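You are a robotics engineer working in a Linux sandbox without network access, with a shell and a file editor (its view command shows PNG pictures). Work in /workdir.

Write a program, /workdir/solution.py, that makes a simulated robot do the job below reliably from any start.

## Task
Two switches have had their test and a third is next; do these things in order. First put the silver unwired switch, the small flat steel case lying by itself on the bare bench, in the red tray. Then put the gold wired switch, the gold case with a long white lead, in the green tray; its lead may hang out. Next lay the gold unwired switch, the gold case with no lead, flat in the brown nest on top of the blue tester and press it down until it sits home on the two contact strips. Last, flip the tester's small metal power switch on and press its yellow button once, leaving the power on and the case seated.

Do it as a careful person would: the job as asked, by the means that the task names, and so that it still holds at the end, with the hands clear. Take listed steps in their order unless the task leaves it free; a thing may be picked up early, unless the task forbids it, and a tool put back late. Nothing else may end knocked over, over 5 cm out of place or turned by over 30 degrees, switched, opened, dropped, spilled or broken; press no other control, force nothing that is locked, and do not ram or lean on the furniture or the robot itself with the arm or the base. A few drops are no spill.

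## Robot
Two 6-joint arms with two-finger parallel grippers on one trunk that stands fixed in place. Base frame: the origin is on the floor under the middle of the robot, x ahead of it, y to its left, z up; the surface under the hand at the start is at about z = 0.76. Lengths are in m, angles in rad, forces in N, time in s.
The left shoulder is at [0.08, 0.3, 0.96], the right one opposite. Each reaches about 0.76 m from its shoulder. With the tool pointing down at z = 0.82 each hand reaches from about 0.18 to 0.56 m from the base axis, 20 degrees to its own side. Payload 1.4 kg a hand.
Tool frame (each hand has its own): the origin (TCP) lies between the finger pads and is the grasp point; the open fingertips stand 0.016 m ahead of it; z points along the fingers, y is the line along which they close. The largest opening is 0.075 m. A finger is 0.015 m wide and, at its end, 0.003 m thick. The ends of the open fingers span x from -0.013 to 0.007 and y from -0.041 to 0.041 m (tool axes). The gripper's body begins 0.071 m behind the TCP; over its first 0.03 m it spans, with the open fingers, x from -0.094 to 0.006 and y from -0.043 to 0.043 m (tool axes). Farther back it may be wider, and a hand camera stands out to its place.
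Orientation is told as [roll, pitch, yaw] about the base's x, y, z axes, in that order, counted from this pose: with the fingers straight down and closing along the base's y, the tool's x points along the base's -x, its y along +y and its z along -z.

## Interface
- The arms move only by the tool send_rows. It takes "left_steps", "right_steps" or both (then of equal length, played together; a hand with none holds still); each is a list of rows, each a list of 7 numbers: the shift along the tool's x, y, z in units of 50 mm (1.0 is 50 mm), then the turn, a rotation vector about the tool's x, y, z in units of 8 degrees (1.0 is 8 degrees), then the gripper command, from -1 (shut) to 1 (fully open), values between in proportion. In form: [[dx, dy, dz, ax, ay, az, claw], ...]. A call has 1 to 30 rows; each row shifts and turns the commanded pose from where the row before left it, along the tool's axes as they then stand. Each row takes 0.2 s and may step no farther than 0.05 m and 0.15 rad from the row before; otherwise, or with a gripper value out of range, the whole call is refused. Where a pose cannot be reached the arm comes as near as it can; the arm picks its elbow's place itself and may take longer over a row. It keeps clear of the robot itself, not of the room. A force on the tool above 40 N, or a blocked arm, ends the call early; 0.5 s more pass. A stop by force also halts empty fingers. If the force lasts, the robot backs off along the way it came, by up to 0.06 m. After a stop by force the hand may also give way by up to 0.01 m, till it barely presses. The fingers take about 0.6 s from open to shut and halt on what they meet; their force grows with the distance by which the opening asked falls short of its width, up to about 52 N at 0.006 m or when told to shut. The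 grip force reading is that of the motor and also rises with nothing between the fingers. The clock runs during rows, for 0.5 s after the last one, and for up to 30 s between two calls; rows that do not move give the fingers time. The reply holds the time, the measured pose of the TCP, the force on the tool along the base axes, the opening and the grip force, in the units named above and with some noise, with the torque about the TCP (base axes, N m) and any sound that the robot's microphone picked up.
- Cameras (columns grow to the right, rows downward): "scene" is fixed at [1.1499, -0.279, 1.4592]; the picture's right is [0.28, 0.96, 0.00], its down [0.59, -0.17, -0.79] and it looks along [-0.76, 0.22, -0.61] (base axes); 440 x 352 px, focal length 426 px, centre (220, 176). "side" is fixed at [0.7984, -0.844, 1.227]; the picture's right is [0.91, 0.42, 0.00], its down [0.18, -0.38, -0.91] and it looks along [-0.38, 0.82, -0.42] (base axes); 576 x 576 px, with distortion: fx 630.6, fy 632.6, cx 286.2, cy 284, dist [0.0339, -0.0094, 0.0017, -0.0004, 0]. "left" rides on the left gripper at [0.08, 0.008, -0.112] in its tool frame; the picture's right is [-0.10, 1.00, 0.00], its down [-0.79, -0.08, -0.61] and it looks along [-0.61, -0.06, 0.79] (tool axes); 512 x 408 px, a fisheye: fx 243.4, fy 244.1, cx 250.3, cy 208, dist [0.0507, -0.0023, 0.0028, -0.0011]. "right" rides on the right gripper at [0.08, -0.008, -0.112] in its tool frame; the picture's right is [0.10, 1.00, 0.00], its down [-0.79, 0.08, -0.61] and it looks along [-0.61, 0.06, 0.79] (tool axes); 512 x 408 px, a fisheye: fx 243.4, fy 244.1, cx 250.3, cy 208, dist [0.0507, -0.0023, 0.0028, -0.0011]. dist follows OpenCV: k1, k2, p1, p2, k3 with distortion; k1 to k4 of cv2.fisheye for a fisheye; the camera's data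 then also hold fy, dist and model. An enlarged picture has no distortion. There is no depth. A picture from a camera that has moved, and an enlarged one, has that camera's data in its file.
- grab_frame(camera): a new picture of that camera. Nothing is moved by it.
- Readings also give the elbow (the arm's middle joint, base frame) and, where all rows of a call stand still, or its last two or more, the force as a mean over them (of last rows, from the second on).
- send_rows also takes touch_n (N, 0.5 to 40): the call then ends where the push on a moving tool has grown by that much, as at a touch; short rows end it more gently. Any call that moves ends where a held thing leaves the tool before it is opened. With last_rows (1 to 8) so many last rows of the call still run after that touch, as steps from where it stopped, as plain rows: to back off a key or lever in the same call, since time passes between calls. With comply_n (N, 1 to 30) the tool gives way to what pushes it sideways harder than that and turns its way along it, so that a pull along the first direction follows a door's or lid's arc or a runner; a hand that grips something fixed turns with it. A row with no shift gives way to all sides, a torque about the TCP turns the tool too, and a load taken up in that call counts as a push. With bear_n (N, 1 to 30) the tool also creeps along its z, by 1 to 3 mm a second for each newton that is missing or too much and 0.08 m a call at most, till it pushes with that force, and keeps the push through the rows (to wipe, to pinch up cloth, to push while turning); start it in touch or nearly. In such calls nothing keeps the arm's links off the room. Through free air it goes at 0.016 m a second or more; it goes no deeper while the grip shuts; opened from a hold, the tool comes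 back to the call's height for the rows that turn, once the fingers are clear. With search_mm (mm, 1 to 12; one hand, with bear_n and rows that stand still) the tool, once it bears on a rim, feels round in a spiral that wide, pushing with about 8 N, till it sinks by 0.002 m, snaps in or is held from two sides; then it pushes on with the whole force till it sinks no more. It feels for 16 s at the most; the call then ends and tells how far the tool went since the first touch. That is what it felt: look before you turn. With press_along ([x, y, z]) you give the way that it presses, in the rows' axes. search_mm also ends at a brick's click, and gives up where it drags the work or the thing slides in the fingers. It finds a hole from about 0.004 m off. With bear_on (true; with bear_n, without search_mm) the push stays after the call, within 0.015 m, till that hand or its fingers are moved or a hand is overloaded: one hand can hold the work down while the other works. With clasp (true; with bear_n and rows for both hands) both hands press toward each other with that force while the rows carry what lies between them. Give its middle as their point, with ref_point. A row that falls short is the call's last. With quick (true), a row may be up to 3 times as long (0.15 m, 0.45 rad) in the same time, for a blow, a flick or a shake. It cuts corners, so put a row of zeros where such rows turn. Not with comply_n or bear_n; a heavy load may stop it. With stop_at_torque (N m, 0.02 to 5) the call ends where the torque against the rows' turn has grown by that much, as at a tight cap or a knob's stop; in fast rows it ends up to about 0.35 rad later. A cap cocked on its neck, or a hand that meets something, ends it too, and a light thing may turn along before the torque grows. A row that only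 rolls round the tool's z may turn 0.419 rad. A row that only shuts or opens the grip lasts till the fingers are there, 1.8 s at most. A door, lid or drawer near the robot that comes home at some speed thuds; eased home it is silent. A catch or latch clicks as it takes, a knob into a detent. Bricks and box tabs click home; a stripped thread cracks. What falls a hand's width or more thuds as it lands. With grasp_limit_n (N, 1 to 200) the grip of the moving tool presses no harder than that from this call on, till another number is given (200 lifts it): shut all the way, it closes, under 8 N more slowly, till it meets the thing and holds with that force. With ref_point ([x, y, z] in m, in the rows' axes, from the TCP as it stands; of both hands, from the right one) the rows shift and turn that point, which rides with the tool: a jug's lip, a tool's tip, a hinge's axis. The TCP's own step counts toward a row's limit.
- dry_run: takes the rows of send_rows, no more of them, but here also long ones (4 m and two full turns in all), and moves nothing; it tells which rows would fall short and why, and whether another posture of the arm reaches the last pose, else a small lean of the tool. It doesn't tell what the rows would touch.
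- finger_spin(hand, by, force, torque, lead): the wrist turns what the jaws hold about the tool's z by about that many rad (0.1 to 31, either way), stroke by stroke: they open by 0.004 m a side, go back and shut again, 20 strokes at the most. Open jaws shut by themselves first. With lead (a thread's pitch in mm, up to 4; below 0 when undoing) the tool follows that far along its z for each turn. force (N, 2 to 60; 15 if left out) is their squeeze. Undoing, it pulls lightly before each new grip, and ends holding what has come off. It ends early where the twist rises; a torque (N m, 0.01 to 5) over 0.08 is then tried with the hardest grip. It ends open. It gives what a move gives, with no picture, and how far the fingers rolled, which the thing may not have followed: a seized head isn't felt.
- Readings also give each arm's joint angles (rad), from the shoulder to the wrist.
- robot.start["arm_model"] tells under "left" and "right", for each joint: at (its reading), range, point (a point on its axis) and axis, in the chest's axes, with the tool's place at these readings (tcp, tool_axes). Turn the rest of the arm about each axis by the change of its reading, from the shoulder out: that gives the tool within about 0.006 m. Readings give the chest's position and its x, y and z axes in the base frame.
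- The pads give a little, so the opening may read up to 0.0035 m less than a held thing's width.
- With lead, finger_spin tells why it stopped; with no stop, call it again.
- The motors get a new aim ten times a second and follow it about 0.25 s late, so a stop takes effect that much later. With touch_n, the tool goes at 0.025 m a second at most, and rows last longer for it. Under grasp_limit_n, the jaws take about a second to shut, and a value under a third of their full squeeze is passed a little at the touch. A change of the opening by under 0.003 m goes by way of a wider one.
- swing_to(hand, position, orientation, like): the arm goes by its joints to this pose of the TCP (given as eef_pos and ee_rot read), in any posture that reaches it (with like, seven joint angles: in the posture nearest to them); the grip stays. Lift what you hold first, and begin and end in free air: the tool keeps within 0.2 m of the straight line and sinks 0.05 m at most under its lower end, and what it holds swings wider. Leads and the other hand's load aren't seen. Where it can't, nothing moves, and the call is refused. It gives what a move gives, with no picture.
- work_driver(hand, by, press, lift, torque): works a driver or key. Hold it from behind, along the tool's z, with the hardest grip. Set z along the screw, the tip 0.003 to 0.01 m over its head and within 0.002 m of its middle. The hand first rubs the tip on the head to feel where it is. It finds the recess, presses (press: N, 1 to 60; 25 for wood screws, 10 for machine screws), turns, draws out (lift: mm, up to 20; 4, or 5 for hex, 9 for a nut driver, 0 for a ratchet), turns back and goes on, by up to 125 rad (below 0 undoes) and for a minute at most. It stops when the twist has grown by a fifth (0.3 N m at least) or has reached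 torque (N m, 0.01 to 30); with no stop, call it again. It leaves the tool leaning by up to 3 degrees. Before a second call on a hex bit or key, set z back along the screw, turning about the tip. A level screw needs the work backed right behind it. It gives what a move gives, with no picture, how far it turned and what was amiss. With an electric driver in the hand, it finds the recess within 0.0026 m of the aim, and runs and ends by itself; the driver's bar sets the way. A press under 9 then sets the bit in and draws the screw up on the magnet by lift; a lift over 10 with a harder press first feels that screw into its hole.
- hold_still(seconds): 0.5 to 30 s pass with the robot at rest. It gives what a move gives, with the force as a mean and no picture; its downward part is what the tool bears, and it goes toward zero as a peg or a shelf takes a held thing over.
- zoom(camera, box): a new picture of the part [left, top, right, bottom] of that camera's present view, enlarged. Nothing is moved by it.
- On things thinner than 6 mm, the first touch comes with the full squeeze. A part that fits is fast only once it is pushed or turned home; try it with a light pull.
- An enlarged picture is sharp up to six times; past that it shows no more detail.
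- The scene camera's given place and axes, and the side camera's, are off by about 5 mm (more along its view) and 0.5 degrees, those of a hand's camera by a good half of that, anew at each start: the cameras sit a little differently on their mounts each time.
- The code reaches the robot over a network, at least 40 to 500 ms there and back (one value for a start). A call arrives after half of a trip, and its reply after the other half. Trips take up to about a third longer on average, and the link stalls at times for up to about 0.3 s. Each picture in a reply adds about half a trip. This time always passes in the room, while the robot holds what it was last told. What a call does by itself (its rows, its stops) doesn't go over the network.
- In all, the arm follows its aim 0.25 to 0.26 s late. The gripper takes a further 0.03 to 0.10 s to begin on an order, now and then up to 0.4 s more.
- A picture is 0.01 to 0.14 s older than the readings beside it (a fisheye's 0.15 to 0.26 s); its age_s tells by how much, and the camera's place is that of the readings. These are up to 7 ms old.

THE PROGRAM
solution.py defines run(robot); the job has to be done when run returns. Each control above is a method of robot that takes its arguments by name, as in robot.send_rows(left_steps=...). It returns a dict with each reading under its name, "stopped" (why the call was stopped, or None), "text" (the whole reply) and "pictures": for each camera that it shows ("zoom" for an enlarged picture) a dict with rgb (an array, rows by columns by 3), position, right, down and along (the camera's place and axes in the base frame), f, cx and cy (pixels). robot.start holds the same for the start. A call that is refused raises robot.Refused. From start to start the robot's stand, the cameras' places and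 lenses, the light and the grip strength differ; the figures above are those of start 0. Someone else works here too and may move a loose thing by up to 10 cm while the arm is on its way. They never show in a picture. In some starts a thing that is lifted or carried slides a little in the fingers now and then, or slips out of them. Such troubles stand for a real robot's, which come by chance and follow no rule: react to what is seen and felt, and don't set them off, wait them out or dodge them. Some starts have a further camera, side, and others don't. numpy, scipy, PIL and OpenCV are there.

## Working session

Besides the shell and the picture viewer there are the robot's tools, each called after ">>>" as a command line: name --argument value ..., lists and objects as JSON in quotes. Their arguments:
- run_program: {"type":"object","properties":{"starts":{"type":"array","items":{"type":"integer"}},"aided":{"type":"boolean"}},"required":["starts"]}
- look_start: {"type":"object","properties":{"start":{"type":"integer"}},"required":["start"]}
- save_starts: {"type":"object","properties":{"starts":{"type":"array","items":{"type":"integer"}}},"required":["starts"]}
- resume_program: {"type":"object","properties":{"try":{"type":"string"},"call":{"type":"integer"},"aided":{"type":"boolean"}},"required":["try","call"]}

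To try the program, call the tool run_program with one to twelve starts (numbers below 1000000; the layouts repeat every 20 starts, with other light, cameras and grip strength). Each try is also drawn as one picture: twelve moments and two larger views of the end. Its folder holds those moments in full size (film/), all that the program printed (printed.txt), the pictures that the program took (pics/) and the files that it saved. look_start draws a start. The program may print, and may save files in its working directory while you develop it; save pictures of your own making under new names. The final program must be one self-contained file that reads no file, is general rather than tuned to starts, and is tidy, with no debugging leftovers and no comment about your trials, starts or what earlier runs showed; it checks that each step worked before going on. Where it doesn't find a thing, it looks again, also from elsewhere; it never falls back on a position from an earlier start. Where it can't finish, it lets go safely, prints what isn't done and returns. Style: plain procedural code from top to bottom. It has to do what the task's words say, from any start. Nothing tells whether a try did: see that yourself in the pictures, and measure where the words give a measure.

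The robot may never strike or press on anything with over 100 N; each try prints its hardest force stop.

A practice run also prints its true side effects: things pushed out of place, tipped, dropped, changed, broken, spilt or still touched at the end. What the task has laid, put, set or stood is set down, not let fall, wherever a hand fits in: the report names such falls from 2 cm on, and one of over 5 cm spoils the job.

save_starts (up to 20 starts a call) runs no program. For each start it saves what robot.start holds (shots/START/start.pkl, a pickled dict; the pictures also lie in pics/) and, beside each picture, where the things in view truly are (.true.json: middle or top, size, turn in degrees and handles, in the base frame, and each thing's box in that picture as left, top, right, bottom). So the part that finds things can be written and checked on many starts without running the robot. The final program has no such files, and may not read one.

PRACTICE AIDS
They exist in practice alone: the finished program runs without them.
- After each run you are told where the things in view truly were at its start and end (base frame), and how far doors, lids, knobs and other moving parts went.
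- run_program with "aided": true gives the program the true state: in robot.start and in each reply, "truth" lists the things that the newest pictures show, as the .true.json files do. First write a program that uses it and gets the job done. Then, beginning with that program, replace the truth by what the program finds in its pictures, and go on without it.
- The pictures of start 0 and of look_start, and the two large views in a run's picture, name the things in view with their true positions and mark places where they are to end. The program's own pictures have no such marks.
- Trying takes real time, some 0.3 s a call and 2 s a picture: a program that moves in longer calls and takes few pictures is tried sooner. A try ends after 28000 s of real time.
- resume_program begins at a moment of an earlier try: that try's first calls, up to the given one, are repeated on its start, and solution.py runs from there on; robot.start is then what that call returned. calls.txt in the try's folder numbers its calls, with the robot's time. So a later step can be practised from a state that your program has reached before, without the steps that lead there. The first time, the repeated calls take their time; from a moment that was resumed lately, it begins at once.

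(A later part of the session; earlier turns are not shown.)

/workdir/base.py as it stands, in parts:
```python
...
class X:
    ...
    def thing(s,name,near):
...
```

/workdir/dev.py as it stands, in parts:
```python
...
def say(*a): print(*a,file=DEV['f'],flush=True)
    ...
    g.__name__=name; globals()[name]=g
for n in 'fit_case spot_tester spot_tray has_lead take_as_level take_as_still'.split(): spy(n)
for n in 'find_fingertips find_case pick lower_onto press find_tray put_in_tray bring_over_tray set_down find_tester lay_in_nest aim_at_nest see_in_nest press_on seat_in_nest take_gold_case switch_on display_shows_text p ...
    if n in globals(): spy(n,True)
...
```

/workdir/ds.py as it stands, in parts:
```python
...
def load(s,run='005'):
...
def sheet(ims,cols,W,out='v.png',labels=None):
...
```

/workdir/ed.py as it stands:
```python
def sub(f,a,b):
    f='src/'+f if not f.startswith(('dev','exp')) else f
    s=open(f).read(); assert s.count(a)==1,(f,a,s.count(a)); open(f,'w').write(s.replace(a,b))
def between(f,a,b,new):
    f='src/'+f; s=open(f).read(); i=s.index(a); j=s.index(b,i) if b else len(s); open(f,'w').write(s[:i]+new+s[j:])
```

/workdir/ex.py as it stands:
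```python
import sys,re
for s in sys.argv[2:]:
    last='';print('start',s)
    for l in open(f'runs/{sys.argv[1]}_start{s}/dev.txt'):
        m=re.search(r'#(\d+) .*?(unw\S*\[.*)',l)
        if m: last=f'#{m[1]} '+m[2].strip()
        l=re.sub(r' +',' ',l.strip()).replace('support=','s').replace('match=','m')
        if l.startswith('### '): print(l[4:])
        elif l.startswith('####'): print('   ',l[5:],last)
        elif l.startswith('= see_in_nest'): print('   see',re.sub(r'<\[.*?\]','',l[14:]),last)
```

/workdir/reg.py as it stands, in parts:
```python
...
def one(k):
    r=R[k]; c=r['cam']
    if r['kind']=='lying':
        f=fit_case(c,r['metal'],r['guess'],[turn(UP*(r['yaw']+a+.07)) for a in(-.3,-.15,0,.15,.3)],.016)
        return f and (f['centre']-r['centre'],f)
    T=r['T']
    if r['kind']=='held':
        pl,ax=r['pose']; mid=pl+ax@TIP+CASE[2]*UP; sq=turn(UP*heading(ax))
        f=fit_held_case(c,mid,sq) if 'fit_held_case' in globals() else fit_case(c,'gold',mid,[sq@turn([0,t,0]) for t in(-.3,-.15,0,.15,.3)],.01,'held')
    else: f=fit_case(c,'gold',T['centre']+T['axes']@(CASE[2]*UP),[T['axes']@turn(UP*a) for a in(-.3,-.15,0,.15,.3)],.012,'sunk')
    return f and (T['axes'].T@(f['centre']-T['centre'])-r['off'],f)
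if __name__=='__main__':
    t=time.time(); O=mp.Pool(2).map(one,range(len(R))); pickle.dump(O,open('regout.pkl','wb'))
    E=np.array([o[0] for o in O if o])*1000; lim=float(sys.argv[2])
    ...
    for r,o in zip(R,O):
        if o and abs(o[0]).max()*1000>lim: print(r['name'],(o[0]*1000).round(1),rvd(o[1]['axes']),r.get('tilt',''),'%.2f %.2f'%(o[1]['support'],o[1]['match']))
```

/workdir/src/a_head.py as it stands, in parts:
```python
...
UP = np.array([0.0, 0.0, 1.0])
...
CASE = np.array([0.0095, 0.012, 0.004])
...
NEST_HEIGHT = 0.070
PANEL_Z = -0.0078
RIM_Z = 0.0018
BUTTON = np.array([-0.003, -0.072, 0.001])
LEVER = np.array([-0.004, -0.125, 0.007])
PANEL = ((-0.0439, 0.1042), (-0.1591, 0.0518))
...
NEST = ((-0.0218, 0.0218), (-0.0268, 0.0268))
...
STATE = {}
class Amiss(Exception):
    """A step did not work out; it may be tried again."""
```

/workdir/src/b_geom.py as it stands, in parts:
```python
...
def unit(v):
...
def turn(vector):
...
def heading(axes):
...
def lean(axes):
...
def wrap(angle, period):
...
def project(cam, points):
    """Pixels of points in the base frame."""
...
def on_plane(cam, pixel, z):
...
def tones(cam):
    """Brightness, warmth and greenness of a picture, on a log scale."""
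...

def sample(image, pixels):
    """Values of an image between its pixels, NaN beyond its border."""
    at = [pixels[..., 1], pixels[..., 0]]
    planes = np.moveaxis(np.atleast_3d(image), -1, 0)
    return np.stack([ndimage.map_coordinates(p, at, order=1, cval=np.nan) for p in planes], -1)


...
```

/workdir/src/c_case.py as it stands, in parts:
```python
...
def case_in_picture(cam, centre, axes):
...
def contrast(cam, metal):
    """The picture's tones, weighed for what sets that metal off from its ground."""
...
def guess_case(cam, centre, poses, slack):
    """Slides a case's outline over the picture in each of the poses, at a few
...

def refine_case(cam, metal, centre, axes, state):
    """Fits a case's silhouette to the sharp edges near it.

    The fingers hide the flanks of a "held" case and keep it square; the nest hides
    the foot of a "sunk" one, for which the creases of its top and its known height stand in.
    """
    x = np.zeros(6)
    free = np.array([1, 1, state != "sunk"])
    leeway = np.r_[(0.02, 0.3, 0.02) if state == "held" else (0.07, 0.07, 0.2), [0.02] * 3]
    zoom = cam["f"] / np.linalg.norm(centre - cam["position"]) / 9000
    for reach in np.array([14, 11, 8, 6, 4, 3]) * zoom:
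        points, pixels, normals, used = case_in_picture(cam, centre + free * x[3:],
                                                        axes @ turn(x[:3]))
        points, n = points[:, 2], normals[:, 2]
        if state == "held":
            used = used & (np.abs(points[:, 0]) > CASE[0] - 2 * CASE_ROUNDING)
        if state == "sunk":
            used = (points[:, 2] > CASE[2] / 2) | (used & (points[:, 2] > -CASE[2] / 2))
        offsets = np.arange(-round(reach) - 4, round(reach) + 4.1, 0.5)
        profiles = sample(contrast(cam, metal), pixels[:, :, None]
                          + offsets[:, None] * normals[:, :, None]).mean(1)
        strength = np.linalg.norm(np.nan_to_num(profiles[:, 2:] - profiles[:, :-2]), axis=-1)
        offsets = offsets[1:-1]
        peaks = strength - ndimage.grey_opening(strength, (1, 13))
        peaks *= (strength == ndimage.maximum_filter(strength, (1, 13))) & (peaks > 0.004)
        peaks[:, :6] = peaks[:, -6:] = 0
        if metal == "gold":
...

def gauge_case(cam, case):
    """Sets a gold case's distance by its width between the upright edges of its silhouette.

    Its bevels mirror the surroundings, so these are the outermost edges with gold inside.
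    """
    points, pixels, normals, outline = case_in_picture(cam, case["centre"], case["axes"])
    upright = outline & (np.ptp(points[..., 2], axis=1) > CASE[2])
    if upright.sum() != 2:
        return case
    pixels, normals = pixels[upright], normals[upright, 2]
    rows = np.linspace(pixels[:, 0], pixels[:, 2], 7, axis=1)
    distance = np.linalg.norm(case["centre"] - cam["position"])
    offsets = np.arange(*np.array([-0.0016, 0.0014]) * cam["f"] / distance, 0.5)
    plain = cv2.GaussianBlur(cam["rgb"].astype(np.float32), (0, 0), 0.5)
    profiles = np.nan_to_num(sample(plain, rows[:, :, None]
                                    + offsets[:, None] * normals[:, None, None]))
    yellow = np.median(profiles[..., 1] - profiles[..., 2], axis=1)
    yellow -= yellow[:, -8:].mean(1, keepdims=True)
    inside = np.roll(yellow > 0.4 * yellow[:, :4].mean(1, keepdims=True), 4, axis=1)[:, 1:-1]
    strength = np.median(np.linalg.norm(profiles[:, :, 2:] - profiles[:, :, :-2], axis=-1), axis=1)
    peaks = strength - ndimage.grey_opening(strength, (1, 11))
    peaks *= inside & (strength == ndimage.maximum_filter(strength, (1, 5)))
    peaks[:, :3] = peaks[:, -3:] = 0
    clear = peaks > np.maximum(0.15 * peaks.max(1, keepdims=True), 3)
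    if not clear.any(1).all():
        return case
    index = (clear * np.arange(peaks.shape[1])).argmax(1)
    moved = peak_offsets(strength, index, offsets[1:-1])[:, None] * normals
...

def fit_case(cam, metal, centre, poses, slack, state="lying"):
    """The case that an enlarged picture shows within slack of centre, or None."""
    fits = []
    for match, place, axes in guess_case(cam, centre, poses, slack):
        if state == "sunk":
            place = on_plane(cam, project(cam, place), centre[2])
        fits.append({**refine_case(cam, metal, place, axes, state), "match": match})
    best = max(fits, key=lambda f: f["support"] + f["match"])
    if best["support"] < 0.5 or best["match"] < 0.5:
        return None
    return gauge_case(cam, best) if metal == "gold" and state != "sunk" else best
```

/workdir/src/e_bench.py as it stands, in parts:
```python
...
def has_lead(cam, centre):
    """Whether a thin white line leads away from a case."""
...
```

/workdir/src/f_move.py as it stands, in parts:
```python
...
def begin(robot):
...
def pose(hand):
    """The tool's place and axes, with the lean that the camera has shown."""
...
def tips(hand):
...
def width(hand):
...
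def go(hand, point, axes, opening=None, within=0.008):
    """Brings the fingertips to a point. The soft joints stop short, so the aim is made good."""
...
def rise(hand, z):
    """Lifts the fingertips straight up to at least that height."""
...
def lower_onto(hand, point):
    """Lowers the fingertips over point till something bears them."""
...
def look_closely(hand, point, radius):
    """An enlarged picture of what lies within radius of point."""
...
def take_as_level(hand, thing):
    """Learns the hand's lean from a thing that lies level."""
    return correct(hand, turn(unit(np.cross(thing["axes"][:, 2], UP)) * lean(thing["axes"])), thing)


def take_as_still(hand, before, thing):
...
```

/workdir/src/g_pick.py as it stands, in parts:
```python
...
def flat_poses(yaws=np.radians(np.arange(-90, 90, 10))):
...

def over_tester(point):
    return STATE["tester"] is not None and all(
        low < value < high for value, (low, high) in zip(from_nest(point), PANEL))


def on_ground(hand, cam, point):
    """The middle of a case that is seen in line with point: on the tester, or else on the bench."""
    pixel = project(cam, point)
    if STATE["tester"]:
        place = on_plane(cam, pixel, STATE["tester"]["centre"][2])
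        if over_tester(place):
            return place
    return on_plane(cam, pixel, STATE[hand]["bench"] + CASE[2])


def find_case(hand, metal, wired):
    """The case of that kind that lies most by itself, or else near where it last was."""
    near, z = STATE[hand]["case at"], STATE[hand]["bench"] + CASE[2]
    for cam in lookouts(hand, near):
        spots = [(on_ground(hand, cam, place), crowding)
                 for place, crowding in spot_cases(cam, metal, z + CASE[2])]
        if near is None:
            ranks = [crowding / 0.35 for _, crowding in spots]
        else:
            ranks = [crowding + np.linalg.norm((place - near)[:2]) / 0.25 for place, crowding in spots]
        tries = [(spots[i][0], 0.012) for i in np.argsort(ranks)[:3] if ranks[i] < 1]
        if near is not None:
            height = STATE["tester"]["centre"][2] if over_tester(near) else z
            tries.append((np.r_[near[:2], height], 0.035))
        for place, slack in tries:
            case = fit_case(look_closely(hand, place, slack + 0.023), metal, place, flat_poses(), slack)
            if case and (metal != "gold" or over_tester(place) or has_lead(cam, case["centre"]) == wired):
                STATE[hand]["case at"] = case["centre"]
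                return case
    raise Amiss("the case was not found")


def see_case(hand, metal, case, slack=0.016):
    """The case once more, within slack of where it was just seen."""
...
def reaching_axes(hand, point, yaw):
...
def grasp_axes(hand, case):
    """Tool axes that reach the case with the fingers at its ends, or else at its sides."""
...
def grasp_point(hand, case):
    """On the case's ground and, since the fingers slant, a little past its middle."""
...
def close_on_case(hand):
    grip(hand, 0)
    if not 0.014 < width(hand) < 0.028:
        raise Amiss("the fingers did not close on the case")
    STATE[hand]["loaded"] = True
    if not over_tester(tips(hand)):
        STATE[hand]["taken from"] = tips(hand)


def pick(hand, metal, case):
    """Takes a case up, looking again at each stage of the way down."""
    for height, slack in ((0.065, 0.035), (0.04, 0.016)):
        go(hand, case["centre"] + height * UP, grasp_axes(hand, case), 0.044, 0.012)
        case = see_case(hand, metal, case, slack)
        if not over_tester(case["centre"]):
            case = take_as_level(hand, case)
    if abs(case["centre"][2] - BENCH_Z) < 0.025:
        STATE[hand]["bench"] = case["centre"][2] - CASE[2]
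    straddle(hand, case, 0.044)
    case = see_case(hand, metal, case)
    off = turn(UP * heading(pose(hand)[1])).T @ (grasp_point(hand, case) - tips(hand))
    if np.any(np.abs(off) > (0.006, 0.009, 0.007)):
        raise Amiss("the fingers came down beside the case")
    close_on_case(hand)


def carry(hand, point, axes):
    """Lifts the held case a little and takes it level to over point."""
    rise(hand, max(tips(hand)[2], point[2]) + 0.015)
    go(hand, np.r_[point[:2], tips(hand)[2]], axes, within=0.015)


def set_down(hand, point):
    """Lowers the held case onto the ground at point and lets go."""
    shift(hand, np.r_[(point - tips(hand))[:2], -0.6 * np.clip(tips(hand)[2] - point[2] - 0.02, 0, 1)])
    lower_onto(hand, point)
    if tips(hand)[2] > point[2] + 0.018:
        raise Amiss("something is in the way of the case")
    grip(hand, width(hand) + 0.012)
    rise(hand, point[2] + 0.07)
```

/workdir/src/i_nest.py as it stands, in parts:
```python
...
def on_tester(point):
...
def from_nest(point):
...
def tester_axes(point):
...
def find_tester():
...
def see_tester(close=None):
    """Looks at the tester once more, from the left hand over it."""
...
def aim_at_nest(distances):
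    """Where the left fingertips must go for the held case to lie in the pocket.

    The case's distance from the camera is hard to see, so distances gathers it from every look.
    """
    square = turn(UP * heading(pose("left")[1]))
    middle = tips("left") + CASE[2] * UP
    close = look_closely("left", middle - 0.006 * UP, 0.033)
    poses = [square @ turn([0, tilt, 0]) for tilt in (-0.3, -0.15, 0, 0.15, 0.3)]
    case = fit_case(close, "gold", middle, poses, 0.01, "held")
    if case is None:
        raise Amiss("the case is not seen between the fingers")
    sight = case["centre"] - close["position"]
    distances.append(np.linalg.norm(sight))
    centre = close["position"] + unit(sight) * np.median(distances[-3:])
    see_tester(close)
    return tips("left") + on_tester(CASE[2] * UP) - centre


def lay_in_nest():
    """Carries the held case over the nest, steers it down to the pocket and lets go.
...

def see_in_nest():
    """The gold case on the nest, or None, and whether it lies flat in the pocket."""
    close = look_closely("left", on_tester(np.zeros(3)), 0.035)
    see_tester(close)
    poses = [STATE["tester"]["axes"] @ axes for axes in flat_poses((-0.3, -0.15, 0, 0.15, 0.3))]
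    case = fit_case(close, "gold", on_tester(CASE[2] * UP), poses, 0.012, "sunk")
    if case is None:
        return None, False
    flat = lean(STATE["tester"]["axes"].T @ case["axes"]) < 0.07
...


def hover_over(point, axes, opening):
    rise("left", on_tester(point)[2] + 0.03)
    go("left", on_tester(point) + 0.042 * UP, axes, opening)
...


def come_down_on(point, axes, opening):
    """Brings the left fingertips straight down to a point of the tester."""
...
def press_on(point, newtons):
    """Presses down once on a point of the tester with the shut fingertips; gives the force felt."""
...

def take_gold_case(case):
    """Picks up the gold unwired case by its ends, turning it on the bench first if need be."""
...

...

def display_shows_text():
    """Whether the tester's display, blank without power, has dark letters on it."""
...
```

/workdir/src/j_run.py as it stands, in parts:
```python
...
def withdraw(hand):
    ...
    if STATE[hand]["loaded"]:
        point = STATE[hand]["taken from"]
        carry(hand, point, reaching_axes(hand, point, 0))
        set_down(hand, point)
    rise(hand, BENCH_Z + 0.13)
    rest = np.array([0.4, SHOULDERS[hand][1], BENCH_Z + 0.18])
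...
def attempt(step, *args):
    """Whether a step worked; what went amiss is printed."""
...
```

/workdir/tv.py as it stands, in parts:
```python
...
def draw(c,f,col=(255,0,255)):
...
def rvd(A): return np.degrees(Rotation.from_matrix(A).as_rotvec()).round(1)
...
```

View /workdir/v.png

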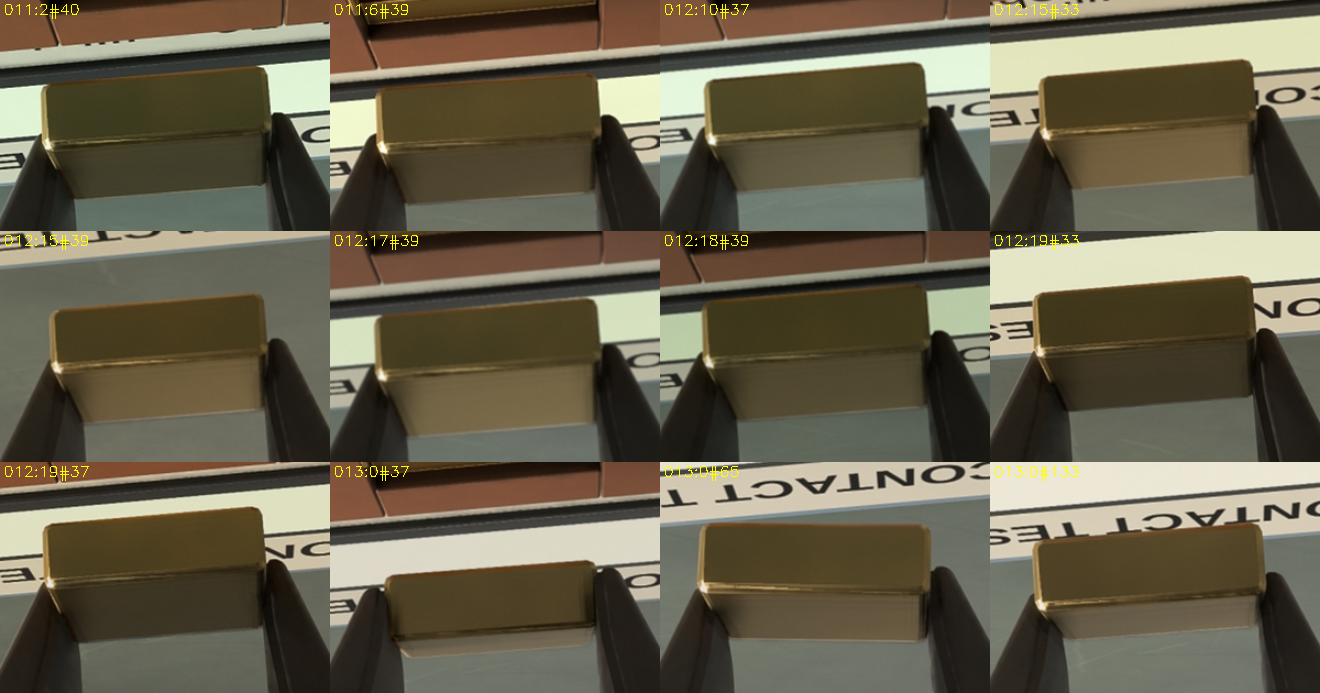

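```bash
cd /workdir && python3 - <<'E'
from ed import *
between('c_case.py','def refine_case','def gauge_case','''def refine_case(cam, metal, centre, axes, sunk):
    """Fits a case's silhouette to the sharp edges near it.

    The nest may hide the foot of a sunk one; the creases of its top and its known height stand in.
    """
    x = np.zeros(6)
    free = np.array([1, 1, not sunk])
    leeway = np.array([0.07, 0.07, 0.2, 0.02, 0.02, 0.02])
    zoom = cam["f"] / np.linalg.norm(centre - cam["position"]) / 9000
    for reach in np.array([14, 11, 8, 6, 4, 3]) * zoom:
        points, pixels, normals, used = case_in_picture(cam, centre + free * x[3:],
                                                        axes @ turn(x[:3]))
        points, n = points[:, 2], normals[:, 2]
        if sunk:
            used = (points[:, 2] > CASE[2] / 2) | (used & (points[:, 2] > -CASE[2] / 2))
'''+open('src/c_case.py').read().split("(used & (points[:, 2] > -CASE[2] / 2))\n")[1].split('def gauge_case')[0])
between('c_case.py','def fit_case',None,'''def fit_case(cam, metal, centre, poses, slack, sunk=False):
    """The case that an enlarged picture shows within slack of centre, or None."""
    fits = []
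    for match, place, axes in guess_case(cam, centre, poses, slack):
        if sunk:
            place = on_plane(cam, project(cam, place), centre[2])
        fits.append({**refine_case(cam, metal, place, axes, sunk), "match": match})
    best = max(fits, key=lambda f: f["support"] + f["match"])
    if best["support"] < 0.5 or best["match"] < 0.5:
        return None
    return gauge_case(cam, best) if metal == "gold" and not sunk else best


def fit_held_case(cam, centre, square):
    """The gold case between the fingers, or None; they keep it square but may let it slide.

    It is known by the face that it turns to the camera: gold, with an edge at all four sides.
    """
    plain = cv2.GaussianBlur(cam["rgb"].astype(np.float32), (0, 0), 1.2)
    slopes = [np.linalg.norm(slope, axis=-1) for slope in np.gradient(plain, axis=(0, 1))]
    level, upright = (cv2.dilate(slope / (slope + 4), np.ones((3, 3))) for slope in slopes)
    gold = np.clip(np.log((plain[..., 1] + 8) / (plain[..., 2] + 8)) / 0.5, 0, 1)
    t, one = np.linspace(-0.75, 0.75, 6), np.ones(6)
    marks = [(level, t, -one), (level, t, 0.9 * one), (upright, -one, t), (upright, one, t),
             (gold, t, -0.5 * one), (gold, t, 0.5 * one)]
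    sight = unit(centre - cam["position"])
    grid = np.meshgrid(np.arange(-0.016, 0.0121, 0.002), np.arange(-0.002, 0.0021, 0.0003),
                       np.arange(-0.01, 0.0101, 0.0003))
    ways = np.array([sight, square[:, 1], unit(np.cross(sight, square[:, 1]))])
    centres = centre + np.reshape(grid, (3, -1)).T @ ways
    fits = []
    for roll in (-0.08, -0.04, 0, 0.04, 0.08):
        axes = square @ turn([roll, 0.08, 0])
        matches = np.ones(len(centres))
        for image, ys, zs in marks:
            points = (np.stack([-0.95 * one, ys, zs], -1) * CASE) @ axes.T
            matches *= np.nan_to_num(sample(image, project(cam, centres[:, None] + points))).mean((1, 2))
        fits.append({"centre": centres[matches.argmax()], "axes": axes, "match": matches.max() ** (1 / 6)})
    best = max(fits, key=lambda f: f["match"])
    return gauge_case(cam, best) if best["match"] > 0.5 else None


''')
sub('i_nest.py','0.012, "sunk")','0.012, sunk=True)')
E
sed -i "s/,.012,'sunk')/,.012,True)/; s/o\[1\]\['support'\]/o[1].get('support',0)/" reg.py; python3 reg.py held 2.2
```

```text
81 none [] median [ 0.6  0.1 -1.1] p90 [3.6 0.6 2.4] min match 0.82 0.2s each
012:0#35 [ 0.7 -0.4 -2.5] [-0.1  4.6  1.5] 3 0.00 0.89
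012:12#38 [ 6.3 -0.7 -2.9] [2.2 4.6 1.7] 2 0.00 0.89
012:12#40 [ 3.9 -0.9 -2.8] [2.2 4.6 1.7] 2 0.00 0.90
012:15#33 [ 3.7 -0.2 -1.8] [2.3 4.6 0.3] 1 0.00 0.91
012:17#39 [ 5.1 -0.1 -2.2] [-0.1  4.6  1.5] 4 0.00 0.87
012:18#39 [ 2.5 -0.1 -1.9] [2.2 4.6 1.8] 3 0.00 0.86
012:19#33 [ 6.3  0.5 -2.9] [-0.   4.6  0.2] 1 0.00 0.88
012:19#37 [ 4.8 -0.3 -3. ] [-0.   4.6  0.1] 5 0.00 0.86
012:6#33 [ 0.3 -0.2 -2.4] [-0.   4.6  0.6] 2 0.00 0.85
012:6#37 [ 2.5  0.3 -2.6] [-0.   4.6  0.6] 2 0.00 0.88
013:0#33 [ 3.  -0.2  0.2] [2.2 4.6 1.7] 9 0.00 0.82
013:0#35 [ 8.4  0.3 -1.5] [-0.1  4.6  1.4] 9 0.00 0.85
013:0#37 [3.6 0.3 0.2] [-0.1  4.6  1.4] 9 0.00 0.82
013:0#81 [-2.3  0.8  0.2] [4.5 4.6 1.2] 5 0.00 0.90
013:2#96 [ 0.9  0.1 -2.2] [ 2.3  4.6 -0.4] 5 0.00 0.89
013:2#98 [ 7.1  0.5 -4.1] [ 0.   4.6 -0.6] 6 0.00 0.87
013:2#100 [ 1.4  0.4 -2.9] [ 0.   4.6 -0.6] 7 0.00 0.90
```

```bash
cd /workdir && cat > t13.py <<'E'
from tv import *
R=[r for r in pickle.load(open('reg.pkl','rb')) if r['kind']=='held']
O=pickle.load(open('regout.pkl','rb'))
want='012:12#38 012:15#33 012:17#39 012:19#33 012:19#37 013:0#35 013:2#98 012:10#37'.split()
rows=[]
for r,o in zip(R,O):
    if r['name'] not in want: continue
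    c=r['cam']; f=o[1]; s=f['centre']-c['position']; true_c=f['centre']-unit(s)*o[0][0]/unit(s)[0]
    row=[]
    for side in(-1,1):
        p=true_c+f['axes']@(CASE*[-.92,side,0]); u=project(c,p); q=project(c,f['centre']+f['axes']@(CASE*[-.92,side,0]))
        m=cv2.getRectSubPix(c['rgb'],(40,56),(float(u[0]),float(u[1]))); m=cv2.resize(m,None,fx=4,fy=4,interpolation=cv2.INTER_CUBIC)
        m[:12,79:81]=(255,0,0); k=int(80+4*(q[0]-u[0])); m[-12:,max(k-1,0):k+1]=(255,0,255); row.append(m)
    m=np.hstack(row); cv2.putText(m,r['name'],(110,20),0,.45,(255,255,0)); rows.append(np.pad(m,((3,3),(3,3),(0,0))))
cv2.imwrite('v.png',np.vstack([np.hstack(rows[:4]),np.hstack(rows[4:])])[...,::-1])
E
python3 t13.py
```

```text
(no output)
```

View /workdir/v.png

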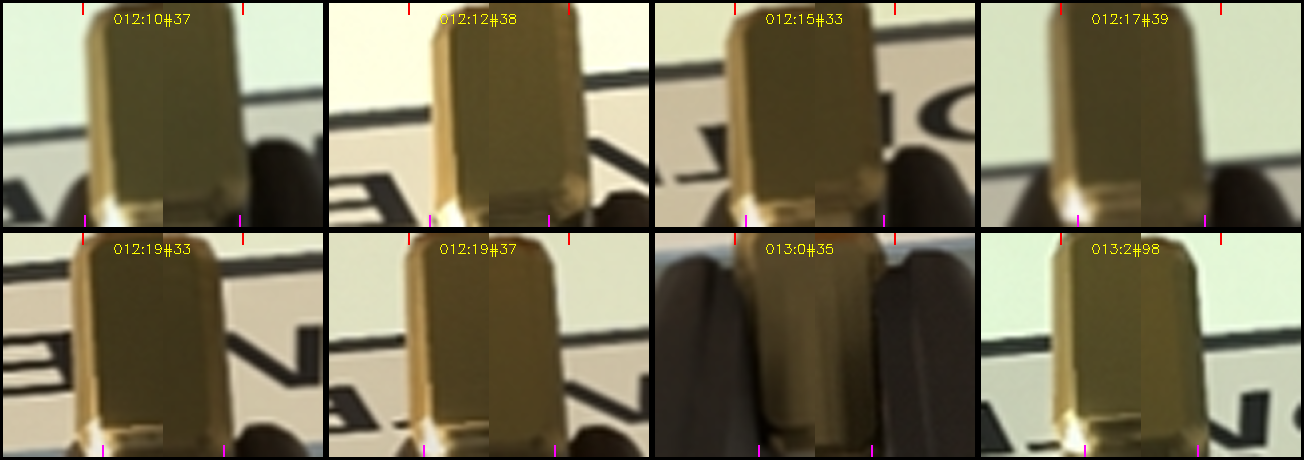

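```bash
cd /workdir && python3 - <<'E'
from ed import *
sub('c_case.py','''    yellow = np.median(profiles[..., 1] - profiles[..., 2], axis=1)
    yellow -= yellow[:, -8:].mean(1, keepdims=True)
    inside = np.roll(yellow > 0.4 * yellow[:, :4].mean(1, keepdims=True), 4, axis=1)[:, 1:-1]
''','''    yellow = np.median(yellowness(profiles), axis=1)
    yellow -= yellow[:, -8:].mean(1, keepdims=True)
    inside = np.roll(yellow > 0.3 * yellow[:, :4].mean(1, keepdims=True), 5, axis=1)[:, 1:-1]
''')
sub('c_case.py','np.array([-0.0016, 0.0014])','np.array([-0.0016, 0.002])')
sub('c_case.py','''    gold = np.clip(np.log((plain[..., 1] + 8) / (plain[..., 2] + 8)) / 0.5, 0, 1)
''','''    gold = np.clip(yellowness(plain) / 0.5, 0, 1)
''')
sub('b_geom.py','''def sample(image''','''def yellowness(rgb):
    return np.log((rgb[..., 1] + 8.0) / (rgb[..., 2] + 8.0))


def sample(image''')
E
python3 reg.py held 2.2;  python3 reg.py lying 3
```

```text
81 none [] median [ 0.5  0.1 -0.9] p90 [1.4 0.5 1.9] min match 0.82 0.2s each
012:12#38 [-3.3  1.1  0.8] [2.2 4.6 1.7] 2 0.00 0.89
012:12#40 [ 3.9 -0.9 -2.8] [2.2 4.6 1.7] 2 0.00 0.90
012:6#33 [ 0.3 -0.2 -2.4] [-0.   4.6  0.6] 2 0.00 0.85
013:0#33 [ 3.  -0.2  0.2] [2.2 4.6 1.7] 9 0.00 0.82
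013:0#35 [ 5.   0.2 -0.5] [-0.1  4.6  1.4] 9 0.00 0.85
013:0#37 [3.6 0.3 0.2] [-0.1  4.6  1.4] 9 0.00 0.82
013:2#96 [ 0.9  0.1 -2.2] [ 2.3  4.6 -0.4] 5 0.00 0.89
013:2#100 [ 1.4  0.4 -2.9] [ 0.   4.6 -0.6] 7 0.00 0.90
148 none [] median [-0. -0.  0.] p90 [4.9 0.9 5.1] min match 0.58 0.2s each
011:2#10 [-4.4 -0.9  4.5] [-3.7  2.8  2.2]  0.87 0.86
011:6#8 [-4.2 -0.5  4.1] [ 2.6 -7.1  0.1]  0.83 0.80
011:6#19 [ 2.8 -0.9 -3.4] [ 1.2 -3.7 -0.1]  0.91 0.80
011:6#24 [-12.8  -1.8  14.9] [ 1.1 -0.6 -2. ]  0.74 0.77
011:6#30 [ 3.1 -0.9 -4.9] [-0.6 -1.1  0.2]  0.83 0.85
012:0#8 [ 4.1  0.5 -3.8] [ 0.7 -2.   3.9]  0.98 0.79
012:0#19 [-7.1  1.9  7.9] [ 2.6 -4.2  4.4]  0.93 0.85
012:0#24 [-10.3  -1.2  11.4] [ 2.7 -0.7 -1. ]  0.74 0.83
012:0#49 [-35.2 -32.8  33. ] [ 1.8  1.3 26.7]  0.64 0.63
012:0#53 [ 52.2  32.8 -42.4] [-1.3  3.3 28.9]  0.75 0.63
012:0#56 [-35.4   6.5  26. ] [ 2.4 -1.4  4.1]  0.73 0.65
012:0#61 [ 2.9 -0.5 -3.8] [  1.1  -0.4 -85. ]  0.74 0.71
012:0#65 [-23.1  -3.7  16.5] [ 0.7 13.5 14.3]  0.65 0.58
012:10#24 [-6.8  0.   7.2] [ 0.4  4.6 -2.8]  0.93 0.75
012:12#20 [-4.1  1.8  4.6] [ 0.9 -2.2  1. ]  0.93 0.84
012:15#19 [-6.2  1.7  7. ] [ 1.5 -3.6  2.6]  0.92 0.81
012:17#8 [-5.9 -3.8  7.8] [-1.8 -4.6  1.1]  0.77 0.74
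012:18#8 [ 5.1  0.8 -4.9] [-0.8 -2.5 -2.6]  0.91 0.73
012:18#19 [-6.4  2.1  6.9] [ 0.8 -3.1  0.4]  0.93 0.80
012:18#24 [-16.1  -2.   16.6] [ 0.4 -0.3 -3. ]  0.71 0.74
012:19#24 [ 4.8  1.1 -5.8] [ 0.3  3.4 -2.9]  0.92 0.73
012:6#8 [-5.2 -0.5  5.3] [ 2.4 -5.2 -0.1]  0.83 0.80
012:6#19 [-7.   2.3  7.9] [ 0.9 -3.9 -0.5]  0.92 0.82
012:6#28 [-2.8  0.8  4.7] [-0.9 -1.2  0. ]  0.82 0.84
```

```bash
cd /workdir && grep -A1 "zoom #1[6-9]\|zoom #2[01]" runs/012_start0/dev.txt | grep -v "^--" | sed 's/  */ /g' | cut -c1-110; python3 - <<'E'
from tv import *
R=[r for r in pickle.load(open('reg.pkl','rb')) if r['kind']=='lying']
O=pickle.load(open('regout.pkl','rb'))
ims=[];L=[]
for r,o in zip(R,O):
    if r['name'] in '012:0#19 012:15#19 012:18#24 012:17#8'.split():
        c=r['cam']; u=project(c,r['centre']).astype(int); m=draw(c,o[1]); h=110
        ims.append(cv2.resize(m[max(u[1]-h,0):u[1]+h,max(u[0]-h,0):u[0]+h],(330,330))); L.append(r['name'])
sheet(ims,4,330,labels=L)
E
```

```text
 62 zoom #19 unw[427, -149, 768] y-92 t0 wir[570, -340, 764] y-90 t0
= fit_case <[ 583.9 -334.4 756.5] [ 2.6 -4.2 4.4] support=0.93 match=0.85>
 64 zoom #20 unw[427, -149, 768] y-92 t0 wir[570, -340, 764] y-90 t0
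= fit_case <[ 576.8 -343.4 767. ] [-0.9 -5.7 2.1] support=0.88 match=0.90>
 67 zoom #21 unw[427, -149, 768] y-92 t0 wir[570, -340, 764] y-90 t0
= fit_case <[ 569.2 -342.9 771.2] [0.2 6.6 2.3] support=0.98 match=0.85>
```

View /workdir/v.png

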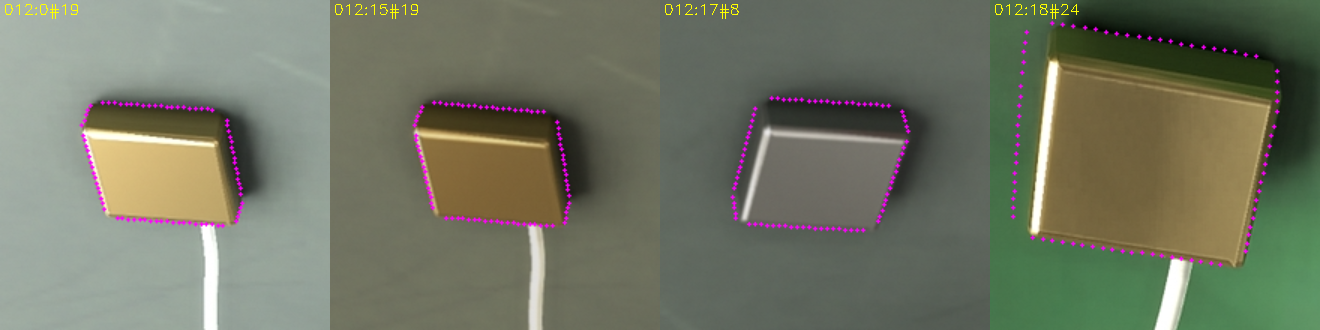

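```bash
cd /workdir && python3 - <<'E'
from ed import *
sub('b_geom.py','np.log((rgb[..., 1] + 8.0) / (rgb[..., 2] + 8.0))','np.log((rgb[..., :2].min(-1) + 8.0) / (rgb[..., 2] + 8.0))')
E
python3 reg.py held 3.2 | head -1;  python3 reg.py lying 9; python3 reg.py nest 999; cat > t14.py <<'E'
from tv import *
R=[r for r in pickle.load(open('reg.pkl','rb')) if r['kind']=='nest']
O=pickle.load(open('regout.pkl','rb'))
G={}
for r,o in zip(R,O):
    f=o[1];T=r['T'];c=r['cam']
    pts=np.array([(x,y,1) for x in np.linspace(-.7,.7,9) for y in np.linspace(-.75,.75,9)])*CASE
    t=sample(cv2.GaussianBlur(tones(c),(0,0),1),project(c,pts@f['axes'].T+f['centre']))
    k='empty' if r['off'][2]<-.01 or r['off'][2]>.5 else 'seated' if r['tilt']<2 else 'rim %+d %+d'%(round(r['off'][0]*1000),round(r['off'][1]*1000))
    G.setdefault(k,[]).append([*(T['axes'].T@(f['centre']-T['centre']))[:2]*1000,*rvd(T['axes'].T@f['axes'])[:2],np.ptp(np.percentile(t[:,0],(10,90))),np.percentile(t[:,2],10),np.median(t[:,2])])
for k,v in G.items():
    v=np.array(v); print(k,len(v),' '.join(f'{n}[{a:.2f},{b:.2f}]' for n,a,b in zip('x y roll pitch spread g10 g50'.split(),v.min(0),v.max(0))))
E
python3 t14.py
```

```text
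81 none [] median [ 0.5  0.1 -0.9] p90 [1.4 0.5 1.9] min match 0.82 0.2s each
148 none [] median [-0. -0.  0.] p90 [4.9 0.9 5.1] min match 0.58 0.2s each
011:6#24 [-12.8  -1.8  14.9] [ 1.1 -0.6 -2. ]  0.74 0.77
012:0#24 [-10.3  -1.2  11.4] [ 2.7 -0.7 -1. ]  0.74 0.83
012:0#49 [-35.2 -32.8  33. ] [ 1.8  1.3 26.7]  0.64 0.63
012:0#53 [ 52.2  32.8 -42.4] [-1.3  3.3 28.9]  0.75 0.63
012:0#56 [-35.4   6.5  26. ] [ 2.4 -1.4  4.1]  0.73 0.65
012:0#65 [-23.1  -3.7  16.5] [ 0.7 13.5 14.3]  0.65 0.58
012:18#24 [-16.1  -2.   16.6] [ 0.4 -0.3 -3. ]  0.71 0.74
65 none [] median [ 0.8  0.  -0. ] p90 [96.  19.6 70. ] min match 0.72 0.2s each
seated 22 x[-2.76,2.42] y[-0.74,2.31] roll[-3.80,1.60] pitch[-5.20,-1.80] spread[0.02,0.08] g10[0.13,0.19] g50[0.13,0.20]
rim -4 +1 6 x[-4.19,-0.94] y[0.58,0.80] roll[0.00,3.80] pitch[1.80,9.10] spread[0.03,0.36] g10[0.01,0.17] g50[0.11,0.18]
rim +1 +5 2 x[1.92,2.10] y[4.71,4.76] roll[4.70,5.70] pitch[-2.50,-2.50] spread[0.03,0.04] g10[0.12,0.13] g50[0.13,0.13]
rim +0 -4 5 x[0.77,0.84] y[-3.83,-3.79] roll[-4.40,-3.60] pitch[-3.10,-2.60] spread[0.07,0.07] g10[0.13,0.13] g50[0.13,0.13]
rim -4 +2 2 x[-4.05,0.78] y[2.41,2.57] roll[-1.30,4.90] pitch[-4.30,6.60] spread[0.04,0.05] g10[-0.05,0.11] g50[0.10,0.12]
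empty 17 x[1.76,13.48] y[-1.95,2.76] roll[-5.70,4.60] pitch[-1.20,1.30] spread[0.72,1.32] g10[-0.05,0.01] g50[-0.04,0.07]
rim +5 +2 9 x[6.12,6.41] y[-0.63,2.47] roll[0.00,8.10] pitch[-7.40,-6.90] spread[0.09,0.17] g10[0.19,0.20] g50[0.20,0.21]
rim -5 -1 2 x[-4.28,-4.10] y[-0.90,-0.86] roll[0.10,1.00] pitch[8.70,9.10] spread[0.03,0.04] g10[0.16,0.17] g50[0.17,0.18]
```

```bash
cd /workdir && sed -i "s/\[T\['axes'\]@turn(UP\*a) for a in(-.3,-.15,0,.15,.3)\],.012,True/[T['axes']@turn([0,t,a]) for a in np.arange(-.45,.46,.15) for t in (0,.17)],.016,True/" reg.py && python3 reg.py nest 999 && python3 t14.py; python3 reg.py lying 999; python3 - <<'E'
from tv import *
R=[r for r in pickle.load(open('reg.pkl','rb')) if r['kind']=='lying']
O=pickle.load(open('regout.pkl','rb'));S=[]
for r,o in zip(R,O):
    f=o[1];c=r['cam']
    pts=np.array([(x,y,1) for x in np.linspace(-.7,.7,9) for y in np.linspace(-.75,.75,9)])*CASE
    t=sample(cv2.GaussianBlur(tones(c),(0,0),1),project(c,pts@f['axes'].T+f['centre']))
    S.append((round(float(np.ptp(np.nanpercentile(t[:,0],(10,90)))),2),r['name'],r['metal'],round(float(f['match']),2)))
print(sorted(S)[::-1][:12]); print(sorted(S,key=lambda s:s[3])[:12])
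E
```

```text
65 none [] median [ 0.8  0.  -0. ] p90 [93.4 15.8 70. ] min match 0.74 0.3s each
seated 22 x[-2.76,2.42] y[-0.74,2.31] roll[-3.80,1.60] pitch[-5.20,-1.80] spread[0.02,0.08] g10[0.13,0.19] g50[0.13,0.20]
rim -4 +1 6 x[-3.82,-3.70] y[0.58,0.73] roll[-0.40,0.50] pitch[8.40,9.20] spread[0.03,0.05] g10[0.10,0.17] g50[0.11,0.18]
rim +1 +5 2 x[1.92,2.10] y[4.71,4.76] roll[4.70,5.70] pitch[-2.50,-2.50] spread[0.03,0.04] g10[0.12,0.13] g50[0.13,0.13]
rim +0 -4 5 x[0.78,1.69] y[-3.81,-3.73] roll[-4.40,-0.20] pitch[-5.10,-2.60] spread[0.07,0.07] g10[0.13,0.13] g50[0.13,0.13]
rim -4 +2 2 x[-3.61,-3.54] y[2.18,2.35] roll[-1.60,-1.00] pitch[8.70,8.70] spread[0.04,0.04] g10[0.10,0.11] g50[0.10,0.12]
empty 17 x[-4.49,13.50] y[-1.95,2.62] roll[-6.50,7.30] pitch[-16.20,23.60] spread[0.25,1.93] g10[-0.05,0.20] g50[-0.04,0.28]
rim +5 +2 9 x[6.12,6.41] y[-0.63,2.47] roll[0.00,8.10] pitch[-7.40,-6.90] spread[0.09,0.17] g10[0.19,0.20] g50[0.20,0.21]
rim -5 -1 2 x[-4.28,-4.10] y[-0.90,-0.86] roll[0.10,1.00] pitch[8.70,9.20] spread[0.03,0.04] g10[0.16,0.17] g50[0.17,0.18]
148 none [] median [-0. -0.  0.] p90 [4.9 0.9 5.1] min match 0.58 0.2s each
[(2.05, '012:0#49', 'gold', 0.63), (1.34, '012:0#53', 'gold', 0.63), (1.31, '012:0#73', 'gold', 0.58), (0.87, '012:12#25', 'gold', 0.75), (0.86, '011:2#27', 'gold', 0.76), (0.7, '012:19#24', 'gold', 0.73), (0.54, '012:0#56', 'gold', 0.65), (0.5, '012:15#24', 'gold', 0.74), (0.49, '012:10#24', 'gold', 0.75), (0.41, '012:18#24', 'gold', 0.74), (0.4, '012:17#11', 'silver', 0.68), (0.34, '012:17#24', 'gold', 0.72)]
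[(0.28, '012:0#65', 'gold', 0.58), (1.31, '012:0#73', 'gold', 0.58), (2.05, '012:0#49', 'gold', 0.63), (1.34, '012:0#53', 'gold', 0.63), (0.54, '012:0#56', 'gold', 0.65), (0.4, '012:17#11', 'silver', 0.68), (0.01, '012:0#71', 'gold', 0.69), (0.1, '012:19#11', 'silver', 0.7), (0.27, '012:0#11', 'silver', 0.71), (0.01, '012:0#61', 'gold', 0.71), (0.01, '012:0#69', 'gold', 0.72), (0.14, '012:12#23', 'gold', 0.72)]
```

```bash
cd /workdir && python3 - <<'E'
from ed import *
sub('c_case.py','''        fits.append({**refine_case(cam, metal, place, axes, sunk), "match": match})
    best = max(fits, key=lambda f: f["support"] + f["match"])
    if best["support"] < 0.5 or best["match"] < 0.5:
        return None
''','''        fits.append({**refine_case(cam, metal, place, axes, sunk), "match": match})
    fits = [f for f in fits if min(f["support"], f["match"]) > 0.55 and (not sunk or has_plain_top(cam, f))]
    if not fits:
        return None
    best = max(fits, key=lambda f: f["support"] + f["match"])
''')
sub('c_case.py','''def fit_case(''','''def has_plain_top(cam, case):
    """Tells a case from the empty pocket, whose outline is much the same."""
    t = np.linspace(-0.7, 0.7, 9)
    points = np.array([(x, y, 1) for x in t for y in t]) * CASE @ case["axes"].T + case["centre"]
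    brightness = sample(contrast(cam, "silver"), project(cam, points))[:, 0]
    return np.ptp(np.percentile(brightness, (10, 90))) < 0.22


def fit_case(''')
sub('c_case.py','if best["match"] > 0.5 else None','if best["match"] > 0.74 else None')
between('g_pick.py','def over_tester','def on_ground','''def within(point, outline, margin=0.0):
    return all(low - margin < value < high + margin for value, (low, high) in zip(point, outline))


def over_tester(point):
    if STATE["tester"] is None:
        return False
    return within(from_nest(point), PANEL, 0.01) and from_nest(point)[2] > -NEST_HEIGHT / 2


''')
sub('g_pick.py','''            case = fit_case(look_closely(hand, place, slack + 0.023), metal, place, flat_poses(), slack)
            if case and (metal != "gold" or over_tester(place) or has_lead(cam, case["centre"]) == wired):
''','''            close, raised = look_closely(hand, place, slack + 0.023), over_tester(place)
            case = fit_case(close, metal, place, flat_poses(), slack, raised)
            if case and (metal != "gold" or raised or has_lead(cam, case["centre"]) == wired):
''')
sub('g_pick.py','''        case = see_case(hand, metal, case, slack)
        if not over_tester(case["centre"]):
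            case = take_as_level(hand, case)
''','''        case = take_as_level(hand, see_case(hand, metal, case, slack))
''')
sub('g_pick.py','''    """Takes a case up, looking''','''    """Takes a case from the bench, looking''')
sub('g_pick.py','''    STATE[hand]["loaded"] = True
    if not over_tester(tips(hand)):
        STATE[hand]["taken from"] = tips(hand)
''','''    STATE[hand]["loaded"] = True
''')
sub('g_pick.py','''        raise Amiss("the fingers came down beside the case")
    close_on_case(hand)
''','''        raise Amiss("the fingers came down beside the case")
    STATE[hand]["taken from"] = tips(hand)
    close_on_case(hand)
''')
s=open('src/g_pick.py').read()
i=s.index('def carry('); j=s.index('def set_down(')
s=s[:i]+s[j:]+'''
def put_back(hand, yaw=0.0):
    """Sets the held case down again where it was taken from the bench."""
    point = STATE[hand]["taken from"]
    rise(hand, tips(hand)[2] + 0.015)
    go(hand, np.r_[point[:2], tips(hand)[2]], reaching_axes(hand, point, yaw), within=0.015)
    set_down(hand, point)


'''
open('src/g_pick.py','w').write(s.replace('0.07)\n\n\n\ndef put_back','0.07)\n\n\ndef put_back'))
sub('j_run.py','''        point = STATE[hand]["taken from"]
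        carry(hand, point, reaching_axes(hand, point, 0))
        set_down(hand, point)
''','''        put_back(hand)
''')
sub('f_move.py','''    """Learns the hand's lean from a thing that lies level."""
''','''    """Learns the hand's lean from a thing that lies level."""
    if lean(thing["axes"]) > 0.18:
        return thing
''')
between('i_nest.py','    square = turn(UP * heading(pose("left")[1]))','    sight = case','''    middle = tips("left") + CASE[2] * UP
    close = look_closely("left", middle - 0.006 * UP, 0.033)
    case = fit_held_case(close, middle, turn(UP * heading(pose("left")[1])))
    if case is None:
        put_back("left")
        raise Amiss("the case hung askew in the fingers")
''')
between('i_nest.py','def see_in_nest','def hover_over','''def see_on_tester(place):
    """The gold case near a place on the tester, in the tester's own axes; or None."""
    place = np.r_[place[:2], CASE[2] + (0 if within(place, NEST) else PANEL_Z)]
    close = look_closely("left", on_tester(place), 0.037)
    see_tester(close)
    base = STATE["tester"]["axes"]
    poses = [base @ turn([0, tilt, 0]) @ axes for axes in flat_poses() for tilt in (0, 0.17)]
    case = fit_case(close, "gold", on_tester(place), poses, 0.016, sunk=True)
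    return case and {"centre": from_nest(case["centre"]), "axes": base.T @ case["axes"]}


def is_seated(case):
    """Whether a case lies flat in the pocket.

    On the near rim it would seem to be in place too, but its top would slope away.
    """
    return bool(case and np.all(np.abs(case["centre"][:2]) < SEAT_PLAY) and case["axes"][0, 2] < 0.04)


''')
between('i_nest.py','def take_gold_case','def display_shows_text','''def pick_from_tester(place):
    """Takes the gold case up again from near a place on the tester."""
    hover_over(place, tester_axes(place + 0.04 * UP), 0.04)
    case = see_on_tester(place)
    if case is None:
        raise Amiss("the case is no longer where it was")
    case = {"centre": on_tester(case["centre"]), "axes": STATE["tester"]["axes"] @ case["axes"]}
    foot = from_nest(grasp_point("left", case))
    come_down_on(foot + 0.011 * UP, grasp_axes("left", case), 0.04)
    lower_onto("left", on_tester(foot))
    close_on_case("left")


def take_gold_case():
    """Picks up the gold unwired case by its ends, turning it on the bench first if need be."""
    for _ in range(4):
        case = find_case("left", "gold", False)
        if over_tester(case["centre"]):
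            pick_from_tester(from_nest(case["centre"]))
        else:
            pick("left", "gold", case)
        if width("left") > CASE[0] + CASE[1] - 0.001:
            return
        put_back("left", heading(pose("left")[1]) - 0.8 * np.sign(wrap(heading(case["axes"]), np.pi)))
    raise Amiss("the case could not be gripped by its ends")


def seat_in_nest():
    find_tester()
    middle, case, last = np.zeros(3), None, STATE["left"]["case at"]
    if not STATE["left"]["loaded"] and last is not None and over_tester(last):
        hover_over(middle, tester_axes(0.04 * UP), 0.04)
        case = see_on_tester(middle)
    if not is_seated(case):
        if not STATE["left"]["loaded"]:
            take_gold_case()
        lay_in_nest()
        case = see_on_tester(middle)
    if not is_seated(case):
        raise Amiss("the case does not lie in the pocket")
    if press_on(case["centre"] + CASE[2] * UP, 10) < 5:
        raise Amiss("the press on the case was not felt")
    if not is_seated(see_on_tester(middle)):
        raise Amiss("the case does not sit home")


''')
sub('a_head.py','RIM_Z = 0.0018\n','RIM_Z = 0.0018\nSEAT_PLAY = np.array([0.0045, 0.0035])\n')
sub('dev.py',"for n in 'fit_case spot","for n in 'fit_case fit_held_case is_seated spot")
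sub('dev.py',"see_in_nest press_on","see_on_tester pick_from_tester put_back press_on")
E
cat > exp.py <<'E'
# ---- experiment: lay the case with offsets, look, re-pick
def run(robot):
    begin(robot); attempt(find_fingertips,'left')
    offs=[(-5,0),(5,0),(0,5),(0,-4.5),(-8,3),(9,-8),(2,-42),(45,10),(0,0)]
    global aim_at_nest
    aim=aim_at_nest; cur=[np.zeros(3)]
    aim_at_nest=lambda d: aim(d)+cur[0]
    def one():
        find_tester()
        if not STATE['left']['loaded']: take_gold_case()
        lay_in_nest(); is_seated(see_on_tester(np.zeros(3)))
    for o in offs:
        say('### offset',o); cur[0]=np.r_[o,0]*1e-3
        for _ in range(3):
            try: one(); break
            except Amiss as e: say('#### amiss',e); attempt(back_off,'left')
    attempt(seat_in_nest); attempt(withdraw,'left')
E
sed -i "s/elif l.startswith('= see_in_nest').*/elif l.startswith(('= see_on_tester','= is_seated')): print('   ',l[2:5],l.split(' ',2)[2],last if 'is_s' in l else '')/" ex.py; ./mk.sh exp.py dev.py; tail -25 src/g_pick.py | head -14
```

```text
1307 solution.py
    off = turn(UP * heading(pose(hand)[1])).T @ (grasp_point(hand, case) - tips(hand))
    if np.any(np.abs(off) > (0.006, 0.009, 0.007)):
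        raise Amiss("the fingers came down beside the case")
    STATE[hand]["taken from"] = tips(hand)
    close_on_case(hand)


def set_down(hand, point):
    """Lowers the held case onto the ground at point and lets go."""
    shift(hand, np.r_[(point - tips(hand))[:2], -0.6 * np.clip(tips(hand)[2] - point[2] - 0.02, 0, 1)])
    lower_onto(hand, point)
    if tips(hand)[2] > point[2] + 0.018:
        raise Amiss("something is in the way of the case")
    grip(hand, width(hand) + 0.012)
```

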